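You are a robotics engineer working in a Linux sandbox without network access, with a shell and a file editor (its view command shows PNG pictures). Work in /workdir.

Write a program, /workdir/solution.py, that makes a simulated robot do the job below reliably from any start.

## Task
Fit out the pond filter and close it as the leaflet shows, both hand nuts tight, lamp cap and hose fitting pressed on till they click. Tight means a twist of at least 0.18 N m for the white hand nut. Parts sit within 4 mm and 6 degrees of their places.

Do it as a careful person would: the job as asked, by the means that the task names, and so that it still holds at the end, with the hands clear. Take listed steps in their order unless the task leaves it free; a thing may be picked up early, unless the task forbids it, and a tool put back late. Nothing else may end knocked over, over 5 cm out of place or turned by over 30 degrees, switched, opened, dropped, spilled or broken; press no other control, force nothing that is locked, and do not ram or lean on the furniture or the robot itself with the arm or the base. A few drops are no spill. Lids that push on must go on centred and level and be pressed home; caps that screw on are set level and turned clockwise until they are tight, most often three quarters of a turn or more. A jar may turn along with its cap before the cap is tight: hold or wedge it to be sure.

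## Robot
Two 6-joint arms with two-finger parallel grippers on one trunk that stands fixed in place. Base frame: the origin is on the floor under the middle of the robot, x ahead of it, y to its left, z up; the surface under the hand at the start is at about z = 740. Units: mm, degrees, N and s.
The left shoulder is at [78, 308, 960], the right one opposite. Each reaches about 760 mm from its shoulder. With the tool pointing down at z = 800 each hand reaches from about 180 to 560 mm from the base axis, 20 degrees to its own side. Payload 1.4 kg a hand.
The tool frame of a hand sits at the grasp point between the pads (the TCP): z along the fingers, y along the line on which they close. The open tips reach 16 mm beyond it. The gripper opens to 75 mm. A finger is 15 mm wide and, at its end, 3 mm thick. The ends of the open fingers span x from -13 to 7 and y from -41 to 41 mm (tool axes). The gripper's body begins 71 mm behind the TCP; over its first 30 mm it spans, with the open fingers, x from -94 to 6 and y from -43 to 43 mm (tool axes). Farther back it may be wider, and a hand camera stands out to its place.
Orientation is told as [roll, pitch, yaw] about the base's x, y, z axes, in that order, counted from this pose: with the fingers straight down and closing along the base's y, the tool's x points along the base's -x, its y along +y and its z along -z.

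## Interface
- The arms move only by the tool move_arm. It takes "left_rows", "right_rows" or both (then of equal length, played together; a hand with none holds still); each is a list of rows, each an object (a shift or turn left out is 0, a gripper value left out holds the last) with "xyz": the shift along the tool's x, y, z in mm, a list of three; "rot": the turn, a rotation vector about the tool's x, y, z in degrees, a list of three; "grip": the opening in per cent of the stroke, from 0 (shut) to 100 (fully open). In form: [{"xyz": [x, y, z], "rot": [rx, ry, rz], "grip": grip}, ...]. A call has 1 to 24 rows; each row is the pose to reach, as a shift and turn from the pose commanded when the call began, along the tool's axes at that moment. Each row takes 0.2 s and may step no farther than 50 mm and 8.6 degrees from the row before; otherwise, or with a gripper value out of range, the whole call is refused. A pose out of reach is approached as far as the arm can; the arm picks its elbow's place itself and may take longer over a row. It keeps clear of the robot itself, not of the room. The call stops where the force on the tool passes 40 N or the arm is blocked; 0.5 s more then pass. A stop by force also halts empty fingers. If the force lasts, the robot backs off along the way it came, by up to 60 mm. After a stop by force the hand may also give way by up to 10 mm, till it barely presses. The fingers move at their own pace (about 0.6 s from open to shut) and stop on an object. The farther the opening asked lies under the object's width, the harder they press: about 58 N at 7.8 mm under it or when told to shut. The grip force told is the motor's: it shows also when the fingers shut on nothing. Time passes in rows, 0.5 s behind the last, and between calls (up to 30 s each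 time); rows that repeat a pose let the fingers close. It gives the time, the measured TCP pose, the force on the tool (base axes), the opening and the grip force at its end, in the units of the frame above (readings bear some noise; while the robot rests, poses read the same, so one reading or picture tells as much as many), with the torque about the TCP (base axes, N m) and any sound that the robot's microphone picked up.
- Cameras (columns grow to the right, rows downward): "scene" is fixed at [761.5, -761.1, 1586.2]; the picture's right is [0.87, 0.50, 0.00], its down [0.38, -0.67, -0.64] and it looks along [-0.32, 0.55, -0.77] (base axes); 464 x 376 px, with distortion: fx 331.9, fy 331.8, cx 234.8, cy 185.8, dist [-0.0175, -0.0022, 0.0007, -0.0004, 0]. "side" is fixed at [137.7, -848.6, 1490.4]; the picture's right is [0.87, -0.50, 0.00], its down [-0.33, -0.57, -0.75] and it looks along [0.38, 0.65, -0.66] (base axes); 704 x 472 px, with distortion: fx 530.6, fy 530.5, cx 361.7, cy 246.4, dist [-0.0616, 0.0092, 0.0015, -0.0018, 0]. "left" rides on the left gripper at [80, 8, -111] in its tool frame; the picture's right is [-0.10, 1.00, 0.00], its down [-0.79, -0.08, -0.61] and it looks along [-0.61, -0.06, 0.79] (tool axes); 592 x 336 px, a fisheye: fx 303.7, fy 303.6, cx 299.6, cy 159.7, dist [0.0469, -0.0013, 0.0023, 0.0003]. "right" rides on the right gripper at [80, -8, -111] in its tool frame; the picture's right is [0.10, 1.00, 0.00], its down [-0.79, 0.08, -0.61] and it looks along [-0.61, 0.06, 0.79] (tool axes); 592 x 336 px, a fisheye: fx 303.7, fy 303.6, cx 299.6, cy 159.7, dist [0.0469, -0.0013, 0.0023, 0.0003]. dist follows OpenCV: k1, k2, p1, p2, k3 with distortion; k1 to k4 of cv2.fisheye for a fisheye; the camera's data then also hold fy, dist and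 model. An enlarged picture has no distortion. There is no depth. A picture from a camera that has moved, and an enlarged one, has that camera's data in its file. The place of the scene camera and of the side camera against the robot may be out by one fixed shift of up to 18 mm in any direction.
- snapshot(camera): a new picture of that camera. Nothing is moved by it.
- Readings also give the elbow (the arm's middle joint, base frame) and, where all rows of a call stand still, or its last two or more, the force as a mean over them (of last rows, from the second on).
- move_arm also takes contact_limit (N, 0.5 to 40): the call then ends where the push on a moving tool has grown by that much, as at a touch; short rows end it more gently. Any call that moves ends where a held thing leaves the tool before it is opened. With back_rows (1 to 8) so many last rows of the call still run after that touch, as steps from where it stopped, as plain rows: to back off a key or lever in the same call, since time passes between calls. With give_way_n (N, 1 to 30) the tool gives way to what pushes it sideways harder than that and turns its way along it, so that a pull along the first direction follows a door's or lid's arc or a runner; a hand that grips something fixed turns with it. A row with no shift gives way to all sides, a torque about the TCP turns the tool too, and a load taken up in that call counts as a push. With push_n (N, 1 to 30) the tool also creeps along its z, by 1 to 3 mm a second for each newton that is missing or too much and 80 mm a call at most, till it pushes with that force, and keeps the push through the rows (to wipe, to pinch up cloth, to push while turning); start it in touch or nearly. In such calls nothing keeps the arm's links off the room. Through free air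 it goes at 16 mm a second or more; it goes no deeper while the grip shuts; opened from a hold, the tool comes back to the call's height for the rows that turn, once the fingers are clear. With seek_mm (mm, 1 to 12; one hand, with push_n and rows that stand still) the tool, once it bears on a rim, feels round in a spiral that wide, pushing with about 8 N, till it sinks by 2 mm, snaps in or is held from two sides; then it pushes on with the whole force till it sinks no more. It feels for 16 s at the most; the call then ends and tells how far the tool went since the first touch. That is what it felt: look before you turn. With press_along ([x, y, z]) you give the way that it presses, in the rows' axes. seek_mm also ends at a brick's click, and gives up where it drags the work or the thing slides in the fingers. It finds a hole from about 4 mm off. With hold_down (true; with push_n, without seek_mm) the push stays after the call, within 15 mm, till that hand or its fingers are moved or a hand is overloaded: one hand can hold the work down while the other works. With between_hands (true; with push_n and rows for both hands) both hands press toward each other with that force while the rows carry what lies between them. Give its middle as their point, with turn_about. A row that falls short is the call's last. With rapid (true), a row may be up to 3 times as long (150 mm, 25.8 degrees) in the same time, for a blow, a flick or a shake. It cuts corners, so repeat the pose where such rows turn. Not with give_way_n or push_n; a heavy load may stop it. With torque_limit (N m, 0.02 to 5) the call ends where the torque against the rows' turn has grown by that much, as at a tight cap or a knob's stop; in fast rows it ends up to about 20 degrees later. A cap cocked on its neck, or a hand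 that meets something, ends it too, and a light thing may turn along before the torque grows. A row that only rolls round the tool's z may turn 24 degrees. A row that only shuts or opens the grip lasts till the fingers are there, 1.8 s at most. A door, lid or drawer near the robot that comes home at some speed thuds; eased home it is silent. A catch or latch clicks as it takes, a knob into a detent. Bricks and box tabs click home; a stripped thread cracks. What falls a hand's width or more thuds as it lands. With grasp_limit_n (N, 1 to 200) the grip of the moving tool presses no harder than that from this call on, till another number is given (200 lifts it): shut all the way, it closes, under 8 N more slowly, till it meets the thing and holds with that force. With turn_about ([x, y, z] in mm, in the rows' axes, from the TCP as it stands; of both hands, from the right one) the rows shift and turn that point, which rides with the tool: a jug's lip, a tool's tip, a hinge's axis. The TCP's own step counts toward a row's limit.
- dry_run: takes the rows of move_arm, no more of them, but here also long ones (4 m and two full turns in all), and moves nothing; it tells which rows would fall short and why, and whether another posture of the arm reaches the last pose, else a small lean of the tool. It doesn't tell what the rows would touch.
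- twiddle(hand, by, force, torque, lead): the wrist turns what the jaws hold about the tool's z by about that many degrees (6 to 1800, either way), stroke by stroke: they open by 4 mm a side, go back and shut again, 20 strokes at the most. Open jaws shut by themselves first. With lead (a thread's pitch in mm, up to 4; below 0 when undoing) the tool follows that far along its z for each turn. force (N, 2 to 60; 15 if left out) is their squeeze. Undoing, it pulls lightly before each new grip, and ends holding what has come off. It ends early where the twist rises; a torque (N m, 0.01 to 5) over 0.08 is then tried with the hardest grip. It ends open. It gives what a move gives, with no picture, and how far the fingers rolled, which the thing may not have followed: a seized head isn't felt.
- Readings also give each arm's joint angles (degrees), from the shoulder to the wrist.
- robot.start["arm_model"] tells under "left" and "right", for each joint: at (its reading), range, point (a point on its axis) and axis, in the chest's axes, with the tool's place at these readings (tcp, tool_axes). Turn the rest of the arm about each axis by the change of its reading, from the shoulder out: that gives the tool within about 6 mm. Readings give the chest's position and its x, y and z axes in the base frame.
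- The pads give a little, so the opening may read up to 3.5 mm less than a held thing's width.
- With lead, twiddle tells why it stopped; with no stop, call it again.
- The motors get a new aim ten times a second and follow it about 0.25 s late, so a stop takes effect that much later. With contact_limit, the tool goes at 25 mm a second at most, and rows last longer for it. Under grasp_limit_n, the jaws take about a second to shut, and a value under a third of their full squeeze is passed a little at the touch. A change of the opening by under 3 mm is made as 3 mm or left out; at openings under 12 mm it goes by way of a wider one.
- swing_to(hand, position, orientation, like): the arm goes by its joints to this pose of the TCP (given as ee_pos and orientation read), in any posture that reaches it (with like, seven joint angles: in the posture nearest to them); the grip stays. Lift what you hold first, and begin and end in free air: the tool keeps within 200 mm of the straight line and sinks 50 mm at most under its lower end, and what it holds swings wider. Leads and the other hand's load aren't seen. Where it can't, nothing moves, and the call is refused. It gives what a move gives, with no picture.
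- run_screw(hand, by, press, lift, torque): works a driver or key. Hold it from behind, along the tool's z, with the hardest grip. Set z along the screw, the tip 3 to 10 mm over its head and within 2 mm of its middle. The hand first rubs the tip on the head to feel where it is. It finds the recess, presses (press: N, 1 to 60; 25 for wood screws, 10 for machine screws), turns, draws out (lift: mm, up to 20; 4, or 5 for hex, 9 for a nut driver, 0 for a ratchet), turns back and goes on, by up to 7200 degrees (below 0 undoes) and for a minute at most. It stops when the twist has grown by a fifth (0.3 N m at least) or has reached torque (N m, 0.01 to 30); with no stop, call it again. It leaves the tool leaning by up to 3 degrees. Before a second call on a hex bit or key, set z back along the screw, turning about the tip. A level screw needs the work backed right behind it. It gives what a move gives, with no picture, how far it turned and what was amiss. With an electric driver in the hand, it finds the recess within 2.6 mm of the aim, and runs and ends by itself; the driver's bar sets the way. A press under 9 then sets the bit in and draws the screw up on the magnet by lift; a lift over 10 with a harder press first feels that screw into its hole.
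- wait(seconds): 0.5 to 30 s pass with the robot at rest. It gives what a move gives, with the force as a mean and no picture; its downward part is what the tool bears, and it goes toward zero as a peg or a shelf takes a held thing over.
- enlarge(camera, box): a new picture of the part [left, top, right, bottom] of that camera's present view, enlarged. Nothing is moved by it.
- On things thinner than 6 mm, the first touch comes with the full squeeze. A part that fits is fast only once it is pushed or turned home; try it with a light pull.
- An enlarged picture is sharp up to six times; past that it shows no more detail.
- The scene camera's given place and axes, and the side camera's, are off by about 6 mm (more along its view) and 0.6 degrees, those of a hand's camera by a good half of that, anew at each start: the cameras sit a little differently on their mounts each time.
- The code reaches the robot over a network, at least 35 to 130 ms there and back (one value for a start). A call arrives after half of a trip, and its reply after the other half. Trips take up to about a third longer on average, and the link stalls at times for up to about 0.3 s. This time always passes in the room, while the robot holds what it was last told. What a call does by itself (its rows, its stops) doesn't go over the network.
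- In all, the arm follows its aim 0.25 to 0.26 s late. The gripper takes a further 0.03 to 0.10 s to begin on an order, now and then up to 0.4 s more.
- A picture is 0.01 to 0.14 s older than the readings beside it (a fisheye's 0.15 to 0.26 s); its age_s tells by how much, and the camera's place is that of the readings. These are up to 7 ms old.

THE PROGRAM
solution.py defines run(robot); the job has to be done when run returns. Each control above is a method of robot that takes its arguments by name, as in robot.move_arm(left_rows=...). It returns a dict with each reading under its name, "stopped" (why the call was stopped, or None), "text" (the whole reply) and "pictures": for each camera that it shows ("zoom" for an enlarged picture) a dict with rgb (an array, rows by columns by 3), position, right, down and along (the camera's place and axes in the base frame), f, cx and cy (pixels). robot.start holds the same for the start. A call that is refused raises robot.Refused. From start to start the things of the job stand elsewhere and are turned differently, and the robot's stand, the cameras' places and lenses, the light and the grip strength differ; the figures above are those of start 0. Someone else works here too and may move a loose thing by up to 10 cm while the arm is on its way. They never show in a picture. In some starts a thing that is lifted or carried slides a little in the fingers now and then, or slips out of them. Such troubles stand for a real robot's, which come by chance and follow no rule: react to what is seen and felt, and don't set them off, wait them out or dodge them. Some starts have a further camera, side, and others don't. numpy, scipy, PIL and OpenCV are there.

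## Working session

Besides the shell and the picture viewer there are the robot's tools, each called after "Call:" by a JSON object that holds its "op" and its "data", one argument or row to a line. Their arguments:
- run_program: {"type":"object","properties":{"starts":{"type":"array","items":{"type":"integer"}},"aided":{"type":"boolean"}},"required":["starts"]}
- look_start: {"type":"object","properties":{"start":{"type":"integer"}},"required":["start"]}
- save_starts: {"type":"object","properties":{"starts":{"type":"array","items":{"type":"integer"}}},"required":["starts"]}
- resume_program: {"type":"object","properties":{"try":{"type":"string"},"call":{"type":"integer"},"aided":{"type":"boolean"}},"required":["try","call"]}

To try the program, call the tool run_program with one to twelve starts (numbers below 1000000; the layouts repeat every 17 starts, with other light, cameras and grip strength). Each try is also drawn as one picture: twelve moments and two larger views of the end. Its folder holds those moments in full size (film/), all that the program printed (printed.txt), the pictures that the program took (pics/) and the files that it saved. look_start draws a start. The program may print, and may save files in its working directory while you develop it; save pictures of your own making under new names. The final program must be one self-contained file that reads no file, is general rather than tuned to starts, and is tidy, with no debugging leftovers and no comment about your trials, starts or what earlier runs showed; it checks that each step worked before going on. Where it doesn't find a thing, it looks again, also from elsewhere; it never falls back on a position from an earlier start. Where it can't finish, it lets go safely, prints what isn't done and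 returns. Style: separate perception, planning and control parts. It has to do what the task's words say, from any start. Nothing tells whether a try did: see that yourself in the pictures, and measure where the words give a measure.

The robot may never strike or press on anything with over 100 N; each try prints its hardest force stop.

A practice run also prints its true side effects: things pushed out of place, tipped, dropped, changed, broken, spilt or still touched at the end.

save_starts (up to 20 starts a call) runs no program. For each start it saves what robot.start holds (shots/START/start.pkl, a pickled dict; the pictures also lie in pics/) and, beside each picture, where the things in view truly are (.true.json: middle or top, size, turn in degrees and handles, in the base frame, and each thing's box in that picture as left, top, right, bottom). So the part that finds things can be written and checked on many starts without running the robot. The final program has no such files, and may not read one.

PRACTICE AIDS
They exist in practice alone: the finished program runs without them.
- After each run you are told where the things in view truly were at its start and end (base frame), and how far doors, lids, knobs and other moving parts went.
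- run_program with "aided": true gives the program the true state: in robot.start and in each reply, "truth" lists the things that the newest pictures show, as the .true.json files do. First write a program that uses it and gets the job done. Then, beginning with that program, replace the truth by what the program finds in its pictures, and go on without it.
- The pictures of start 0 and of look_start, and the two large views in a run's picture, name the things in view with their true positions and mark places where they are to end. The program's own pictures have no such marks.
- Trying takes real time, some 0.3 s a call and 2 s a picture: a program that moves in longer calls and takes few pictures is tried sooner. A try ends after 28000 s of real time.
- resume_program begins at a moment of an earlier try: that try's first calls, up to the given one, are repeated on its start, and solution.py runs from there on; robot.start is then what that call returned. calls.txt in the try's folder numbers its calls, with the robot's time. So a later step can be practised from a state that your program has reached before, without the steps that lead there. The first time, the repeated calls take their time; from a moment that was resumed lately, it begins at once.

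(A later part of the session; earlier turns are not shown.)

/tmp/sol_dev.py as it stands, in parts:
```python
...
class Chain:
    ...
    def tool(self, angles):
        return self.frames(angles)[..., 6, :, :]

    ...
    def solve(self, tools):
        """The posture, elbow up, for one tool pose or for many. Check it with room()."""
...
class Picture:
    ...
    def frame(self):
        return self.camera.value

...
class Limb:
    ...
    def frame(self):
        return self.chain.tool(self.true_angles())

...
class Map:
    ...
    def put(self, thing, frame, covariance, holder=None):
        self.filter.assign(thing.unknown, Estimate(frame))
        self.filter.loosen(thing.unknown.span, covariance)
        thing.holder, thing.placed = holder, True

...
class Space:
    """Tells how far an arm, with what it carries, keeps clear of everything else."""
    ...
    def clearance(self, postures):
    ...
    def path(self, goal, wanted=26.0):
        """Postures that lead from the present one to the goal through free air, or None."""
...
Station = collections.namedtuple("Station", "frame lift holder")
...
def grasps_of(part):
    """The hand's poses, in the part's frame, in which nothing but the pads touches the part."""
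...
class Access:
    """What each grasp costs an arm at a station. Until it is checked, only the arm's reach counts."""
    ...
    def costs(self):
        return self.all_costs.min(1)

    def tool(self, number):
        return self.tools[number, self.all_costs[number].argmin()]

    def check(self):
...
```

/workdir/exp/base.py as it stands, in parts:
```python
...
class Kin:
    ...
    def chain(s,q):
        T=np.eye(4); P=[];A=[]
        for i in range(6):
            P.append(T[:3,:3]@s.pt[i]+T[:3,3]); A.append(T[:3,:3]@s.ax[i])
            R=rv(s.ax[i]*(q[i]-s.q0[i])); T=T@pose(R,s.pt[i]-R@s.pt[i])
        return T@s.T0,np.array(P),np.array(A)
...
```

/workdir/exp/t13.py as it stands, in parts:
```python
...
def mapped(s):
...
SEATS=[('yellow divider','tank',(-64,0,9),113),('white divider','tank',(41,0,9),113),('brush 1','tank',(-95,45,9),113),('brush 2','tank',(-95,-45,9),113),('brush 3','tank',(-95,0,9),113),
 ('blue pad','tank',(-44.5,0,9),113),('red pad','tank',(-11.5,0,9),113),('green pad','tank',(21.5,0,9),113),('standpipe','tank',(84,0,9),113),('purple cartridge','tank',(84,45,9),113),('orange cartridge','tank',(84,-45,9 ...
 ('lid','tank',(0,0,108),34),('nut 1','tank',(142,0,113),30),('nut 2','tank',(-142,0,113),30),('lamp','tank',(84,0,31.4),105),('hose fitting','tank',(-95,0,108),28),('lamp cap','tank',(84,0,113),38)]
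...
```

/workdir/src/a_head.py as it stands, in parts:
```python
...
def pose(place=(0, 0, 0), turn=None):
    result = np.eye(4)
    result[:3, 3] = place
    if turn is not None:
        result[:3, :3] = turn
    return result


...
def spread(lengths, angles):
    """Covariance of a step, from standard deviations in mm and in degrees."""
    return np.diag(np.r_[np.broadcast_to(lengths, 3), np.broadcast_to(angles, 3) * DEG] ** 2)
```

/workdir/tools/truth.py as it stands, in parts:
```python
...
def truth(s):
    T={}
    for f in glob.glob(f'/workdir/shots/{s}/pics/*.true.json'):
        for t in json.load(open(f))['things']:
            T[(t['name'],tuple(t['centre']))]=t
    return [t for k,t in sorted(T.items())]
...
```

```bash
cd /workdir && cat src/i_arm.py tools/dev.py tools/rec.py exp/t11.py exp/t13.py exp/e8.py exp/e7.py; cp -r src backups/src_c3
```

```text
# ======================================================================================
# Control: one arm
# ======================================================================================


class Arm:
    """Drives an arm joint by joint, with commands that lead by as much as friction holds back."""

    STIFFNESS = np.array([80, 80, 80, 10, 10, 10]) * 1000.0
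    FRICTION = np.array([0.3, 1.45, 1.0, 1.0, 1.0, 0.75]) * DEG
    DEAD_BAND = 0.035 * DEG

    def __init__(self, robot, limb):
        self.robot, self.limb, self.chain, self.name = robot, limb, limb.chain, limb.name
        self.leads = np.array([-self.FRICTION, self.FRICTION])
        self.command = limb.angles
        self.reply = None

    def wake(self):
        """Makes the commanded pose a known one."""
        tool = self.chain.tool(self.command)
        angles = Rotation.from_matrix(tool[:3, :3] @ FINGERS_DOWN).as_euler("xyz", degrees=True)
        self.take(self.robot.swing_to(hand=self.name, position=tool[:3, 3].tolist(), orientation=angles.tolist()))

    def take(self, reply):
        self.reply = reply
        self.limb.read(reply)
        if reply["stopped"]:
            self.command = self.limb.angles
        return not reply["stopped"]

    def row_count(self, start, end, length, angle):
        step = step_between(self.chain.tool(start), self.chain.tool(end))
        return max(np.linalg.norm(step[:3]) / length, np.linalg.norm(step[3:]) / angle, abs(end - start).max() / angle)

    def send(self, commands, grip=None, **options):
        """Plays the postures as rows. False if the robot stopped the call."""
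        postures = []
        for start, end in zip([self.command] + commands, commands):
            postures += list(np.linspace(start, end, int(self.row_count(start, end, 45, 8 * DEG)) + 2)[1:])
        for first in range(0, len(postures), 24):
            origin, rows = self.chain.tool(self.command), []
            for self.command in postures[first:first + 24]:
                step = step_between(origin, self.chain.tool(self.command))
                rows.append({"xyz": step[:3].tolist(), "rot": (step[3:] / DEG).tolist()})
                if grip is not None:
                    rows[-1]["grip"] = float(np.clip(grip / STROKE * 100, 0, 100))
            if not self.take(self.robot.move_arm(**{self.name + "_rows": rows}, **options)):
                return False
        return True

    def follow(self, path, speed=1.0, grip=None, free=True):
        """Moves through true postures and comes to rest. Free moves teach it the joints' friction."""
        points = np.array([self.limb.angles] + [self.limb.readings_for(angles) for angles in path])
        marks = np.cumsum([0] + [self.row_count(a, b, 36 * speed, 6.5 * DEG * speed) + 1e-6
                                 for a, b in zip(points, points[1:])])
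        shares = np.linspace(0, 1, int(1.25 * marks[-1]) + 2)[1:]
        shares = shares - 0.25 * np.sin(2 * np.pi * shares) / (2 * np.pi) + 0.3 * shares ** 3 * (1 - shares)
        rows = np.column_stack([np.interp(shares * marks[-1], marks, column) for column in points.T])
        ways, turned_at, commands = np.zeros(6), points[0].copy(), []
        for row in rows:
            moving = abs(row - turned_at) > self.DEAD_BAND
            ways[moving], turned_at[moving] = np.sign(row - turned_at)[moving], row[moving]
            commands.append(row + self.leads.mean(0) + ways * (self.leads[1] - self.leads[0]) / 2)
        if len(rows) > 3:
            self.limb.move_to(rows[-4])
        if not self.send(commands + [commands[-1]] * 3 + [rows[-1] + self.leads.mean(0)], grip):
            return False
        if free:
            self.learn(ways, rows[-1] - self.limb.angles)
        return True

    def learn(self, ways, misses):
        for side, way in enumerate((-1, 1)):
            self.leads[side] += np.clip(misses, -0.5 * DEG, 0.5 * DEG) * np.where(ways == way, 0.2, 0)
            self.leads[side] = way * np.clip(way * self.leads[side], 0.1 * self.FRICTION, 2.5 * self.FRICTION)

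    def line(self, tool, spacing=12):
        """Postures on the straight way to a true tool pose."""
        start = self.limb.frame
        step = step_between(start, tool)
        count = int(max(np.linalg.norm(step[:3]) / spacing, np.linalg.norm(step[3:]) / (4 * DEG))) + 1
        return self.chain.solve(np.array([blend(start, tool, (k + 1) / count) for k in range(count)]))

import sys,glob,pickle,time,json
sys.path.insert(0,'/workdir/tools')
from mont import mont
import types
def source(): return ''.join(open(f).read() for f in sorted(glob.glob('/workdir/src/*.py')))
import linecache
_s=source(); open('/tmp/sol_dev.py','w').write(_s)
exec(compile(_s,'/tmp/sol_dev.py','exec'),globals())
np.set_printoptions(precision=2,suppress=True,linewidth=170)
def draw(pic,fits=(),outlines=(),scale=1,raw=False):
    im=np.clip((pic.raw if raw else pic.rgb)[:,:,::-1],0,255).astype(np.uint8).copy()
    im=cv2.resize(im,None,fx=scale,fy=scale,interpolation=cv2.INTER_CUBIC)
    for f in fits:
        if not hasattr(f,'outline'): continue
        for u,t in zip(f.outline.pixels(inverse(pic.frame)@f.frame),f.trust):
            cv2.circle(im,tuple(np.round(((u+.5)*scale-.5)*8).astype(int)),8,(0,255,0) if t>.5 else (0,0,255),-1,cv2.LINE_AA,3)
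    for o in outlines:
        for u in o.pixels(o.view): cv2.circle(im,tuple(np.round(((u+.5)*scale-.5)*8).astype(int)),6,(255,255,0),-1,cv2.LINE_AA,3)
    return im
def shape_of(name):
    c=name.split()[0]
    for k,f in (('tank',tank_shape),('lid',lid_shape),('brush',brush_shape),('standpipe',standpipe_shape),('lamp',lamp_shape),('nut',nut_shape)):
        if k in name: return f()
    if 'divider' in name: return divider_shape(c,(6,42) if c=='yellow' else (44,80))
    for k,f in (('pad',pad_shape),('cartridge',cartridge_shape)):
        if k in name: return f(c)
def truth_bodies(T):
    return {t['name']+str(i):(shape_of(t['name']),upright([*t['centre'][:2],t['foot_top_z'][0]],t['yaw']*DEG)) for i,t in enumerate(T)}
def replay(path,shapes):
    """yields (map, picture) for each enlarge of a Recorder log"""
    L=pickle.load(open(path,'rb')); W=Map(L[0][2],shapes)
    def gen():
        for name,k,r in L[1:]:
            if name=='enlarge': yield W.picture(W.limbs[k['camera']],r['pictures']['zoom'])
            elif 'left_ee_pos' in r:
                for n,l in W.limbs.items():
                    if n+'_rows' in k or k.get('hand')==n: l.read(r)
    return W,gen()
def aspic(p): return dict(rgb=np.clip(p.rgb,0,255).astype(np.uint8),position=p.frame[:3,3],right=p.frame[:3,0],down=p.frame[:3,1],along=p.frame[:3,2],f=p.focal,cx=p.middle[0],cy=p.middle[1])
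def overlay_map(W,p,scale=1):
    return np.ascontiguousarray(draw(p,outlines=[Outline(p,t.shape,t.frame,W.bodies(p,t)) for t in W.things.values() if t.known],scale=scale)[::-1,::-1])

# ---- development only
import pickle, time, sys
class Recorder:
    def __init__(self, robot):
        self._robot = robot; self.start = robot.start; self.Refused = robot.Refused; self.log = [('start', {}, robot.start)]
    def __getattr__(self, name):
        def call(**k):
            r = getattr(self._robot, name)(**k); self.log.append((name, k, r)); return r
        return call
    def save(self): pickle.dump(self.log, open('log.pkl', 'wb'))
np.set_printoptions(precision=2, suppress=True, linewidth=170)
import sys; sys.path[:0]=['/workdir/tools']
from dev import *
from truth import truth
parts=job_parts()
def errors(W,s):
    T=W.things; A=[];B=[];Y=[]
    for t in truth(s):
        kind=[w for w in t['name'].split() if w in('tank','lid','pad','cartridge','divider','lamp','brush','standpipe','nut')][0]
        c=[u for n,u in T.items() if kind in n and 'cap' not in n and u.known and (kind not in('pad','cartridge','divider') or t['name'].split()[0] in n)]
        if not c: continue
        u=min(c,key=lambda u:np.linalg.norm(u.frame[:2,3]-t['centre'][:2])); A.append(complex(*u.frame[:2,3])); B.append(complex(*t['centre'][:2]))
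        Y.append(wrapped((yaw_of(u.frame)-t['yaw']*DEG)*u.part.symmetry)/max(1,u.part.symmetry)/DEG)
    A,B=np.array(A),np.array(B); d=(A-B).mean(); A-=A.mean(); B-=B.mean(); r=np.angle(A@B.conj())
    return 'gauge %.0f mm %.1f deg, resid max %.1f, yaw max %.1f'%(abs(d),r/DEG,abs(A-B*np.exp(1j*r)).max(),abs(np.array(Y)).max())
def test(s):
    t0=time.time(); W,gen=replay(f'runs/008_start{s}/log.pkl',parts); P=list(gen); [W.observe_fingers(p) for p in P]; T=W.things
    for n,p in IN_RACK.items(): W.put(T[n],pose(p),spread(.7,(.3,1.5,.3)) if 'div' in n else spread((.7,.7,.3),(.7,.7,0)),T['rack'])
    chart(W,P)
    print(s,'t %.0f'%(time.time()-t0),errors(W,s),'flip',T['tank'].flip,'table',T['table'].frame[:2,3].round(),'missing',[n for n,t in T.items() if not t.known])
    print('   ',' '.join('%s %s'%(n[:8],'/'.join('%d'%(100*m) for m in sorted(t.merits)[::-1][:2])) for n,t in T.items() if hasattr(t,'merits')), 'fit z %.1f'%T['hose fitting'].frame[2,2])
    return W,P
if __name__=='__main__':
    for s in sys.argv[1:] or range(9): W,P=test(int(s))
    mont([overlay_map(W,p) for p in P],5,0.66,labels=['']*10)
import sys; sys.path[:0]=['/workdir/exp']
from t11 import *
import os
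def mapped(s):
    f=f'/tmp/map{s}.pkl'
    W,gen=replay(f'runs/008_start{s}/log.pkl',parts)
    if not os.path.exists(f):
        V,P=test(s); pickle.dump(({n:t.frame for n,t in V.things.items()},{n:l.errors.value for n,l in V.limbs.items()}),open(f,'wb'))
    F,E=pickle.load(open(f,'rb')); list(gen)
    for n in F: W.put(W.things[n],F[n],spread(1,.2))
    for n in E: W.limbs[n].errors.value=E[n]
    return W
SEATS=[('yellow divider','tank',(-64,0,9),113),('white divider','tank',(41,0,9),113),('brush 1','tank',(-95,45,9),113),('brush 2','tank',(-95,-45,9),113),('brush 3','tank',(-95,0,9),113),
 ('blue pad','tank',(-44.5,0,9),113),('red pad','tank',(-11.5,0,9),113),('green pad','tank',(21.5,0,9),113),('standpipe','tank',(84,0,9),113),('purple cartridge','tank',(84,45,9),113),('orange cartridge','tank',(84,-45,9),113),
 ('lid','tank',(0,0,108),34),('nut 1','tank',(142,0,113),30),('nut 2','tank',(-142,0,113),30),('lamp','tank',(84,0,31.4),105),('hose fitting','tank',(-95,0,108),28),('lamp cap','tank',(84,0,113),38)]
if __name__=='__main__':
  for s in map(int,sys.argv[1:]):
    W=mapped(s); T=W.things; print('== start',s,T['tank'].frame[:2,3],yaw_of(T['tank'].frame)/DEG)
    for n,h,p,lift in SEATS:
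        t0=time.time(); t=T[n]; tg=Station(T[h].frame@pose(p),lift,T[h])
        extra=[Station(T[h].frame@upright((0,0,108),a*DEG),34,T[h]) for a in range(0,360,15) if abs(np.sin(a*DEG))>.7] if n=='lid' else []
        t.route=None; leg=first_leg(W,t,Station(t.frame,45,None),tg,extra)
        print(' %-16s'%n,t.frame[:2,3].round(),'%.1fs'%(time.time()-t0),t.route)
        W.put(t,pose(p),spread(1,.2),T[h])
def fisheye_box(data, frame, points, margin=6):
    local = apply(inverse(frame), points)
    out = np.hypot(local[:,0], local[:,1]); theta = np.arctan2(out, local[:,2])
    d = theta*(1+sum(k*theta**(2*i+2) for i,k in enumerate(data['dist'])))
    u = local[:,:2]/out[:,None]*d[:,None]*data['f']+[data['cx'],data['cy']]
    return np.r_[u.min(0)-margin,u.max(0)+margin]
def run(robot):
    robot=Recorder(robot)
    W=Map(robot.start,{'table':BARE_TABLE,'tank':tank_shape(),'lid':lid_shape()})
    W.put(W.things['tank'],upright((516,-55,740),-108*DEG),spread((.5,.5,.3),(.2,.2,.5)))
    W.put(W.things['lid'],upright((432,-351,740),2*DEG),spread((.5,.5,.3),(.2,.2,.5)))
    A={n:Arm(robot,l) for n,l in W.limbs.items()}
    targets={'brush':((359,355,786),52),'brush2':((486,302,786),52),'orange':((392,269,786),52),'purple':((364,446,786),52),'pipe':((496,177,784),50),
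      'red':((321,204,787),80),'green':((522,237,787),80),'rack':((298,-8,790),110),'lamp':((321,-86,800),60),'lid':((432,-351,750),150),'in':((335,-354,750),45),'uv':((516,-348,750),45),
      'nut':((411,-510,749),24),'nut2':((479,-477,749),24),'cap':((640,-545,757),38),'fitting':((325,-172,755),38)}
    def shot(a,box,tag):
        p=W.picture(a.limb,robot.enlarge(camera=a.name,box=[int(b) for b in box])['pictures']['zoom']); robot.log[-1][1]['tag']=tag; return p
    plan={'left':[((270,380,1050),-10,15,'brush orange red'),((300,150,1030),-70,5,'rack red lamp'),((430,80,1030),-45,20,'pipe rack'),((420,210,1050),-15,20,'pipe green orange'),
                  ((300,330,930),0,28,'brush brush2 orange purple pipe green'),((330,200,950),-65,25,'rack lamp red fitting'),((290,380,930),-35,25,'red orange brush pipe rack')],
          'right':[((270,-380,1050),10,15,'lid in uv nut fitting'),((300,-150,1030),70,5,'rack lamp'),((430,-80,1030),45,20,'rack lamp'),((420,-210,1050),15,20,'fitting uv'),
                  ((300,-330,860),0,28,'lid in uv nut nut2 cap'),((330,-240,900),65,25,'rack lamp fitting'),((330,-440,860),-10,25,'nut nut2 cap uv in'),((300,-330,850),45,25,'fitting rack lamp'),((560,-470,900),-15,10,'cap nut2')]}
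    for n,a in A.items():
        a.wake()
        for i,(p,yaw,tilt,names) in enumerate(plan[n]):
            q=a.chain.solve(tool_pose(p,yaw*DEG,tilt*DEG))
            if a.chain.room(q)<0.02 or np.linalg.norm(a.chain.tool(q)[:3,3]-p)>1: print('skip',n,p); continue
            a.follow([q])
            pic=shot(a,[80,0,520,190],'wide'); W.observe_fingers(pic)
            for k in('tank','lid'): W.observe(pic,W.things[k])
            for k in names.split():
                c,r=targets[k]; cam=pic.frame
                pts=np.array(c)+r*np.vstack([cam[:3,:2].T,-cam[:3,:2].T])
                b=fisheye_box(robot.start['pictures'][n],cam,pts,0); b=np.clip(b,0,[592,336,592,336])
                if min(b[2]-b[0],b[3]-b[1])<12: print('out',n,i,k); continue
                shot(a,b,k)
        s=1 if n=='left' else -1
        a.follow([a.chain.solve(tool_pose((270,380*s,1050),-10*DEG*s,15*DEG))])
    robot.save()
def run(robot):
    robot=Recorder(robot); K=Filter(); n='left'
    a=Arm(robot,Limb(n,robot.start,K)); a.wake(); a.follow([a.chain.solve(tool_pose((400,250,1000),0,25*DEG))])
    def F(): return np.r_[a.reply['left_wrist_force'],a.reply['left_wrist_torque']]
    c=a.command.copy(); e=np.eye(6)*DEG
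    def test(name,f,k=8):
        R=[];Q=[]
        for i in range(k): f(); R.append(F()); Q.append(a.limb.angles/DEG)
        print(name,'F',np.mean(R,0),'sd',np.std(R,0),'dq',np.std(np.diff(Q,axis=0),0)); return np.array(R)
    test('wait',lambda:a.take(robot.wait(seconds=2)))
    test('still',lambda:a.send([c]*10))
    test('tiny',lambda:a.send([c+.1*e[1]]+[c]*10))
    print(test('small',lambda:a.send([c+.4*e[1]]+[c]*10))[:,:3].T)
    test('big',lambda:a.send([c+1*e[1],c-1*e[1]]+[c]*10))
    test('roll',lambda:a.send([c+.5*e[5],c-.5*e[5]]+[c]*10))
    test('wait',lambda:a.take(robot.wait(seconds=2)))
    for j in range(6):
        R=[]
        for s in(1,-1,-1,1,1,-1):
            a.send([c+s*e[j]*(.2 if j==0 else .6)]*10); T=a.limb.frame
            R.append(np.r_[s,(a.command-a.limb.angles)[j],a.chain.jacobian(a.limb.angles).T@np.r_[F()[:3]@T[:3,:3]/1000,F()[3:]@T[:3,:3]*1]*[1,1,1,1,1,1]])
        R=np.array(R); print(j,R[:,0]@R[:,2:]/(R[:,0]@R[:,1]))
    print(a.reply['text'][:900])
    robot.save()
```

View /workdir/start0/pics/000_side.png

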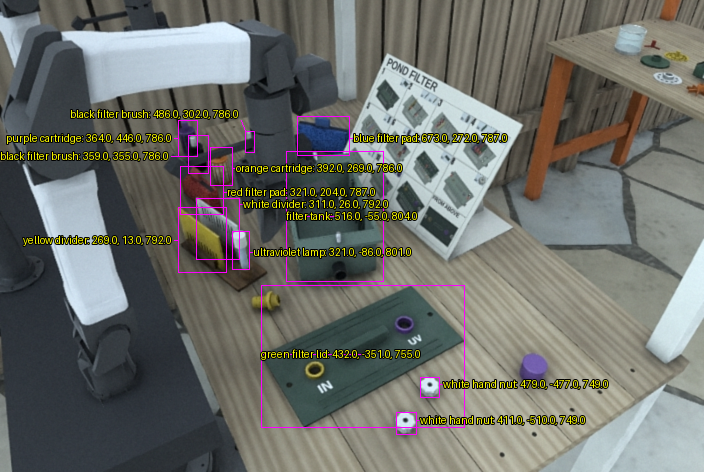

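```bash
cd /workdir && ls view runs; cat tools/mont.py tools/show.py tools/truth.py tools/calls.py; python - <<'E'
import sys; sys.path.insert(0,'tools')
from truth import truth
for s in range(17):
    T=truth(s)
    print(s,' '.join('%s(%d,%d,%d)'%(t['name'].split()[-1][:4],*t['centre'][:2],t['yaw']) for t in T if any(k in t['name'] for k in ('tank','lid','lamp','nut'))))
print(truth(0)[0])
E
```

```text
runs:
002_start0
003_start3
003_start8
004_start8
005_start11
005_start3
006_start3
006_start8
007_start16
008_start0
008_start1
008_start2
008_start3
008_start4
008_start5
008_start6
008_start7
008_start8
009_start10
009_start9
010_start11
011_start0

view:
bundle.pkl
calib.pkl
cams.pkl
close.pkl
m.png
m2.png
m3.png
m8.png
s3.pkl
survey.pkl
survey2.pkl
tankviews.pkl
import sys, cv2, numpy as np
def mont(files, cols, scale=1.0, out='view/m.png', labels=None):
    ims=[cv2.imread(f) if isinstance(f,str) else f for f in files]
    ims=[cv2.resize(i,None,fx=scale,fy=scale,interpolation=cv2.INTER_CUBIC if scale>1 else cv2.INTER_AREA) for i in ims]
    h=max(i.shape[0] for i in ims); w=max(i.shape[1] for i in ims)
    rows=(len(ims)+cols-1)//cols
    M=np.zeros((rows*h,cols*w,3),np.uint8)
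    for k,i in enumerate(ims):
        r,c=divmod(k,cols); M[r*h:r*h+i.shape[0],c*w:c*w+i.shape[1]]=i
        lab=labels[k] if labels else (files[k] if isinstance(files[k],str) else str(k))
        cv2.putText(M,lab[-40:],(c*w+3,r*h+12),cv2.FONT_HERSHEY_SIMPLEX,0.42,(0,255,255),1)
    cv2.imwrite(out,M)
if __name__=='__main__':
    mont(sys.argv[4:],int(sys.argv[2]),float(sys.argv[3]),sys.argv[1])
import sys,pickle,cv2,numpy as np
from mont import mont
C=pickle.load(open('/workdir/view/close.pkl','rb'))
sel=[(i,c) for i,c in enumerate(C) if c['tag'] in sys.argv[3:]]
mont([np.ascontiguousarray(c['pic']['rgb'][::-1,::-1,::-1]) for i,c in sel],int(sys.argv[1]),float(sys.argv[2]),labels=['%d %s'%(i,c['tag']) for i,c in sel])
import json,glob,pickle,numpy as np
def truth(s):
    T={}
    for f in glob.glob(f'/workdir/shots/{s}/pics/*.true.json'):
        for t in json.load(open(f))['things']:
            T[(t['name'],tuple(t['centre']))]=t
    return [t for k,t in sorted(T.items())]
def start(s): return pickle.load(open(f'/workdir/shots/{s}/start.pkl','rb'))
import sys; sys.path[:0]=['/workdir/tools']
from dev import *
def calls(path):
    L=pickle.load(open(path,'rb')); st=L[0][2]; limbs={n:Limb(n,st,Filter()) for n in('left','right')}; cmd={}; out=[]
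    for name,k,r in L[1:]:
        if name=='swing_to':
            n=k['hand']; cmd[n]=pose(k['position'],Rotation.from_euler('xyz',k['orientation'],degrees=True).as_matrix()@FINGERS_DOWN); limbs[n].read(r)
        if name=='move_arm':
            n='left' if 'left_rows' in k else 'right'; l=limbs[n]; q0=l.angles
            Ts=np.array([nudged(cmd[n],np.r_[w['xyz'],np.radians(w['rot'])]) for w in k[n+'_rows']]); cmd[n]=Ts[-1]; l.read(r)
            out.append((n,q0/DEG,l.chain.solve(Ts)/DEG,l.angles/DEG,r))
    return out
if __name__=='__main__':
  W=300; im=np.full((2*W,6*W,3),255,np.uint8)
  for row,(s,n) in enumerate(((0,'left'),(3,'right'))):
    C=[c for c in calls(f'runs/008_start{s}/log.pkl') if c[0]==n][7:-1]
    for j in range(6):
        o=np.array([j*W+W//2,row*W+W//2])
        for g in np.arange(-2.5,2.6,.5): cv2.line(im,(int(o[0]+g*58),row*W),(int(o[0]+g*58),row*W+W),(200,200,200) if g else (0,0,0)); cv2.line(im,(j*W,int(o[1]+g*58)),(j*W+W,int(o[1]+g*58)),(200,200,200) if g else (0,0,0))
        for _,q0,cs,q1,r in C:
            hold=cs[:,j][np.argmax(abs(cs[:,j]-q0[j]))]; x=hold-q0[j]; y=q1[j]-q0[j]
            if abs(x)<2.6: cv2.circle(im,(int(o[0]+x*58),int(o[1]-y*116)),2,(255,0,0),-1)
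  cv2.imwrite('view/m.png',im)
  C=[c for c in calls(f'runs/008_start0/log.pkl') if c[0]=='left'][7:-1]
  for _,q0,cs,q1,r in C[:22]:
    hold=np.array([cs[:,j][np.argmax(abs(cs[:,j]-q0[j]))] for j in range(6)]); print((hold-q0)[1:4],(q1-q0)[1:4],(hold-q1)[1:4],(cs[-1]-q1)[1:4])
0 tank(516,-55,-108) lid(432,-351,2) lamp(321,-86,-73) nut(411,-510,23) nut(479,-477,146)
1 tank(472,-8,-80) lid(479,-291,-1) lamp(286,-83,-75) nut(275,-427,146) nut(374,-419,-166)
2 tank(533,47,79) lid(446,-220,1) lamp(330,39,-104) nut(257,-421,68) nut(401,-378,-71)
3 tank(421,44,-99) lid(410,-222,0) lamp(209,7,-100) nut(276,-407,-124) nut(501,-358,172)
4 tank(458,36,-86) lid(460,-222,0) lamp(280,-67,-91) nut(474,-351,-85) nut(690,-384,73)
5 tank(420,50,-90) lid(410,-222,0) lamp(237,-95,-99) nut(392,-347,-115) nut(637,-291,-148)
6 tank(481,-54,-91) lid(438,-326,0) lamp(332,-64,-59) nut(448,-594,-39) nut(467,-510,-147)
7 tank(409,46,-87) lid(410,-272,0) lamp(218,-37,-97) nut(230,-409,118) nut(477,-428,66)
8 tank(523,46,93) lid(401,-300,2) lamp(282,-4,-113) nut(469,-159,16) nut(619,-419,-166)
9 tank(494,55,-100) lid(405,-214,1) lamp(235,-1,-96) nut(398,-391,80) nut(538,-422,-64)
10 tank(410,-86,-91) lid(435,-363,2) lamp(250,-119,-93) nut(288,-532,115) nut(309,-590,-2)
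11 tank(402,72,-93) lid(388,-199,3) lamp(250,-58,-87) nut(385,-360,-128) nut(499,-467,154)
12 tank(454,83,-88) lid(453,-192,-6) lamp(308,-12,-73) nut(216,-320,74) nut(475,-404,-115)
13 tank(487,-30,-87) lid(442,-310,1) lamp(306,-105,-90) nut(362,-460,-104) nut(684,-475,-124)
14 tank(399,6,-89) lid(363,-308,1) lamp(229,-53,-98) nut(264,-531,-108) nut(482,-539,-159)
15 tank(414,-80,-91) lid(331,-366,-8) lamp(240,-151,-94) nut(340,-566,-71) nut(543,-177,-18)
16 tank(466,-63,-93) lid(433,-324,-1) lamp(256,-125,-99) nut(485,-491,94) nut(555,-447,53)
{'name': 'black filter brush', 'centre': [359.0, 355.0, 786.0], 'size': [40.0, 40.0, 92.0], 'yaw': -10.0, 'tilt': 0, 'foot_top_z': [740.0, 832.0], 'box': [216, 68, 258, 125]}
```

```bash
cd /workdir && cat > exp/t14.py <<'E'
import sys; sys.path[:0]=['/workdir/exp']
from t13 import *
W=mapped(4); T=W.things
for n,h,p,lift in SEATS:
    t=T[n]
    if n in('lamp','nut 1','nut 2','hose fitting'):
        G=grasps_of(t.part); print(n,t.frame[:3,3],t.frame[2,2],len(G),[round(np.degrees(np.arctan2(g.tool[0,2],-g.tool[2,2]))) for g in G])
        for st in (Station(t.frame,45,None),Station(T[h].frame@pose(p),lift,T[h])):
            for l in W.limbs.values():
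                a=Access(W,l,t,st,G); c0=a.costs.copy(); k=c0.argmin(); tool=a.tool(k); a.check(); print('  ',l.name,c0.min(),a.costs.min())
                if np.isfinite(c0.min()) and not np.isfinite(a.costs.min()):
                    sp=Space(W,l,G[k].width+10,[t],loaded=False,alone=True); B=sp.bodies
                    for b in B:
                        sp.bodies=[b]; c=sp.clearance(l.chain.solve(tool))
                        if c<8: print('     ',[m for m,u in T.items() if u.shape is b[0]],c)
    W.put(t,pose(p),spread(1,.2),T[h])
E
python exp/t14.py
```

```text
nut 1 [ 475.25 -361.49  740.08] 0.999999535227799 48 [-180, -172, -165, -158, -150, -142, -135, -128, -120, -112, -105, -98, -90, -82, -75, -68, -60, -53, -45, -38, -30, -23, -15, -7, 0, 7, 15, 23, 30, 38, 45, 53, 60, 68, 75, 82, 90, 98, 105, 112, 120, 128, 135, 142, 150, 158, 165, 172]
   left inf inf
   right 0.0013893550375553977 1.4641609177231025
   left 1.4877997162958905 3.9384775449444716
   right 0.06738034498017642 1.7981737611941646
nut 2 [ 689.78 -398.72  739.95] 0.9999999217930553 48 [-180, -172, -165, -158, -150, -142, -135, -128, -120, -112, -105, -98, -90, -82, -75, -68, -60, -53, -45, -38, -30, -23, -15, -7, 0, 7, 15, 23, 30, 38, 45, 53, 60, 68, 75, 82, 90, 98, 105, 112, 120, 128, 135, 142, 150, 158, 165, 172]
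   left inf inf
   right 2.1195798129624843 inf
      ['table'] 1.2715037925971273
   left 0.06743330580962559 1.6266324127276794
   right 1.8739289941741233 5.971396642738297
lamp [287.33 -75.07 748.25] 0.9999828251836418 41 [-135, -128, -120, -112, -105, -98, -90, -82, -75, -68, -60, -53, -45, -38, -30, -23, -15, -7, 0, 7, 15, 23, 30, 38, 45, 53, 60, 68, 75, 82, 90, 98, 105, 112, 120, 128, 135, 142, 150, 158, 165]
   left 0.06906104855467238 0.06906104855467238
   right 0.00024419113560321463 0.00024419113560321463
   left 1.242861877285201 inf
      ['lid'] 1.1113120694468896
   right 0.5510176103546516 inf
      ['lid'] 1.0006875800876613
hose fitting [645.51 -68.1  759.74] -0.19656051339027103 81 [-82, -75, -68, -60, -53, -45, -38, -30, -23, -15, -7, 0, 7, 15, 23, 30, 38, 45, 53, 60, 68, 75, 82, 90, 98, 105, 112, -180, -172, -165, -158, -150, -142, -135, -128, -120, -112, -105, -98, -90, -82, -75, -68, -60, -53, -45, -38, -30, -23, -15, -7, 0, 7, 15, 23, 30, 38, 45, 53, 60, 68, 75, 82, 90, 98, 105, 112, 120, 128, 135, 142, 150, 158, 165, 172, -180, -172, 150, 158, 165, 172]
   left 2.656408307886427 inf
      ['table'] -6.964179234145422
      ['tank'] -3.683874353599066
      ['lid'] -7.027137810147337
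      ['orange cartridge'] 3.8020466297035647
      ['purple cartridge'] -9.215388325919722
      ['lamp'] -13.269972835095771
      ['standpipe'] -21.16997283509576
   right 1.4614321540561774 inf
      ['table'] 3.717523634547047
      ['tank'] -12.216455894991526
      ['lid'] -12.021494372600387
   left 0.0667677678396531 0.06676914536319314
   right 1.2053657744896904 1.6958381747184976
```

```bash
cd /workdir && ls runs/011_start0 runs/011_start0/pics | head -30; head -12 runs/011_start0/calls.txt | cut -c1-200; du -sh runs/011_start0; python - <<'E'
import pickle
L=pickle.load(open('runs/011_start0/log.pkl','rb'))
print(L[0][2].keys())
for n,k,r in L[1:4]:
    print(n,list(r.keys())); print(r['text'][:1200]); print({a:list(b.keys()) for a,b in r['pictures'].items()})
E
```

```text
runs/011_start0:
calls.txt
film
film.png
log.pkl
pics
printed.txt
solution.py

runs/011_start0/pics:
000_left.json
000_left.png
000_right.json
000_right.png
000_scene.json
000_scene.png
000_side.json
000_side.png
003_zoom.json
003_zoom.png
004_zoom.json
004_zoom.png
005_zoom.json
005_zoom.png
006_zoom.json
006_zoom.png
009_zoom.json
009_zoom.png
010_zoom.json
010_zoom.png
1 0.8 s swing_to
2 3.0 s move_arm
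3 3.0 s enlarge
4 3.4 s enlarge
5 3.5 s enlarge
6 3.5 s enlarge
7 7.4 s move_arm
8 7.4 s enlarge
9 7.7 s enlarge
10 7.8 s enlarge
11 7.9 s enlarge
12 10.6 s move_arm
101M	runs/011_start0
dict_keys(['stopped', 'text', 'time_s', 'left_ee_pos', 'left_orientation', 'left_wrist_force', 'left_wrist_torque', 'left_gripper_width', 'left_grasp_force', 'left_joint angles', 'left_elbow', 'right_ee_pos', 'right_orientation', 'right_wrist_force', 'right_wrist_torque', 'right_gripper_width', 'right_grasp_force', 'right_joint angles', 'right_elbow', 'chest position', 'chest axes', 'pictures', 'arm_model'])
swing_to ['stopped', 'text', 'time_s', 'left_ee_pos', 'left_orientation', 'left_wrist_force', 'left_wrist_torque', 'left_gripper_width', 'left_grasp_force', 'left_joint angles', 'left_elbow', 'right_ee_pos', 'right_orientation', 'right_wrist_force', 'right_wrist_torque', 'right_gripper_width', 'right_grasp_force', 'right_joint angles', 'right_elbow', 'chest position', 'chest axes', 'pictures']
time_s: 0.8
left_ee_pos: [285.3, 428.5, 994.7]
left_orientation: [0.6, 1.1, 0.6]
left_wrist_force: [-1.1, 0.2, 0.3]
left_wrist_torque: [0.0, 0.06, 0.01]
left_gripper_width: 75.1
left_grasp_force: 0.1
left_joint angles: [-25.0, 6.5, 0.0, 94.6, 79.7, 91.0, -24.4]
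left_elbow: [105.0, 321.1, 1222.1]
right_ee_pos: [314.3, -240.6, 997.4]
right_orientation: [0.6, -0.6, 0.5]
right_wrist_force: [0.1, 0.0, 0.2]
right_wrist_torque: [0.0, 0.01, 0.0]
right_gripper_width: 75.1
right_grasp_force: 0.1
right_joint angles: [11.1, 6.4, 0.0, 93.7, 79.2, 89.5, 10.6]
right_elbow: [109.1, -289.9, 1222.1]
chest position: [0.1, -0.1, 959.8]
chest axes: [[1.0, 0.0, 0.0], [0.0, 1.0, 0.0], [0.0, 0.0, 1.0]]
{}
move_arm ['stopped', 'text', 'time_s', 'left_ee_pos', 'left_orientation', 'left_wrist_force', 'left_wrist_torque', 'left_gripper_width', 'left_grasp_force', 'left_joint angles', 'left_elbow', 'right_ee_pos', 'right_orientation', 'right_wrist_force', 'right_wrist_torque', 'right_gripper_width', 'right_grasp_force', 'right_joint angles', 'right_elbow', "left joints allow a turn about the tool's z of", 'chest position', 'chest axes', 'pictures']
time_s: 3.0
left_ee_pos: [268.8, 381.1, 1052.3]
left_orientation: [0.5, -15.7, -9.9]
left_wrist_force: [-1.0, -0.4, -0.3]
left_wrist_torque: [0.05, 0.0, 0.05]
left_gripper_width: 75.1
left_grasp_force: 0.1
left_joint angles: [-21.2, -12.4, 0.0, 98.0, 80.5, 82.4, -30.1]
left_elbow: [26.0, 287.1, 1217.9]
right_ee_pos: [314.3, -240.6, 997.4]
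right_orientation: [0.6, -0.6, 0.5]
right_wrist_force: [-0.6, 0.2, 0.1]
right_wrist_torque: [0.03, -0.04, 0.03]
right_gripper_width: 75.1
right_grasp_force: 0.1
right_joint angles: [11.1, 6.4, 0.0, 93.7, 79.2, 89.5, 10.6]
right_elbow: [109.1, -289.9, 1222.1]
left joints allow a turn about the tool's z of: [90.0, -160.0]
chest position: [0.1, -0.1, 959.8]
chest axes: [[1.0, 0.0, 0.0], [0.0, 1.0, 0.0], [0.0, 0.0, 1.0]]
{}
enlarge ['stopped', 'text', '1.03 times; it has an f, cx and cy of its own', 'pictures']
1.03 times; it has an f, cx and cy of its own
{'zoom': ['position', 'right', 'down', 'along', 'f', 'cx', 'cy', 'age_s', 'rgb']}
```

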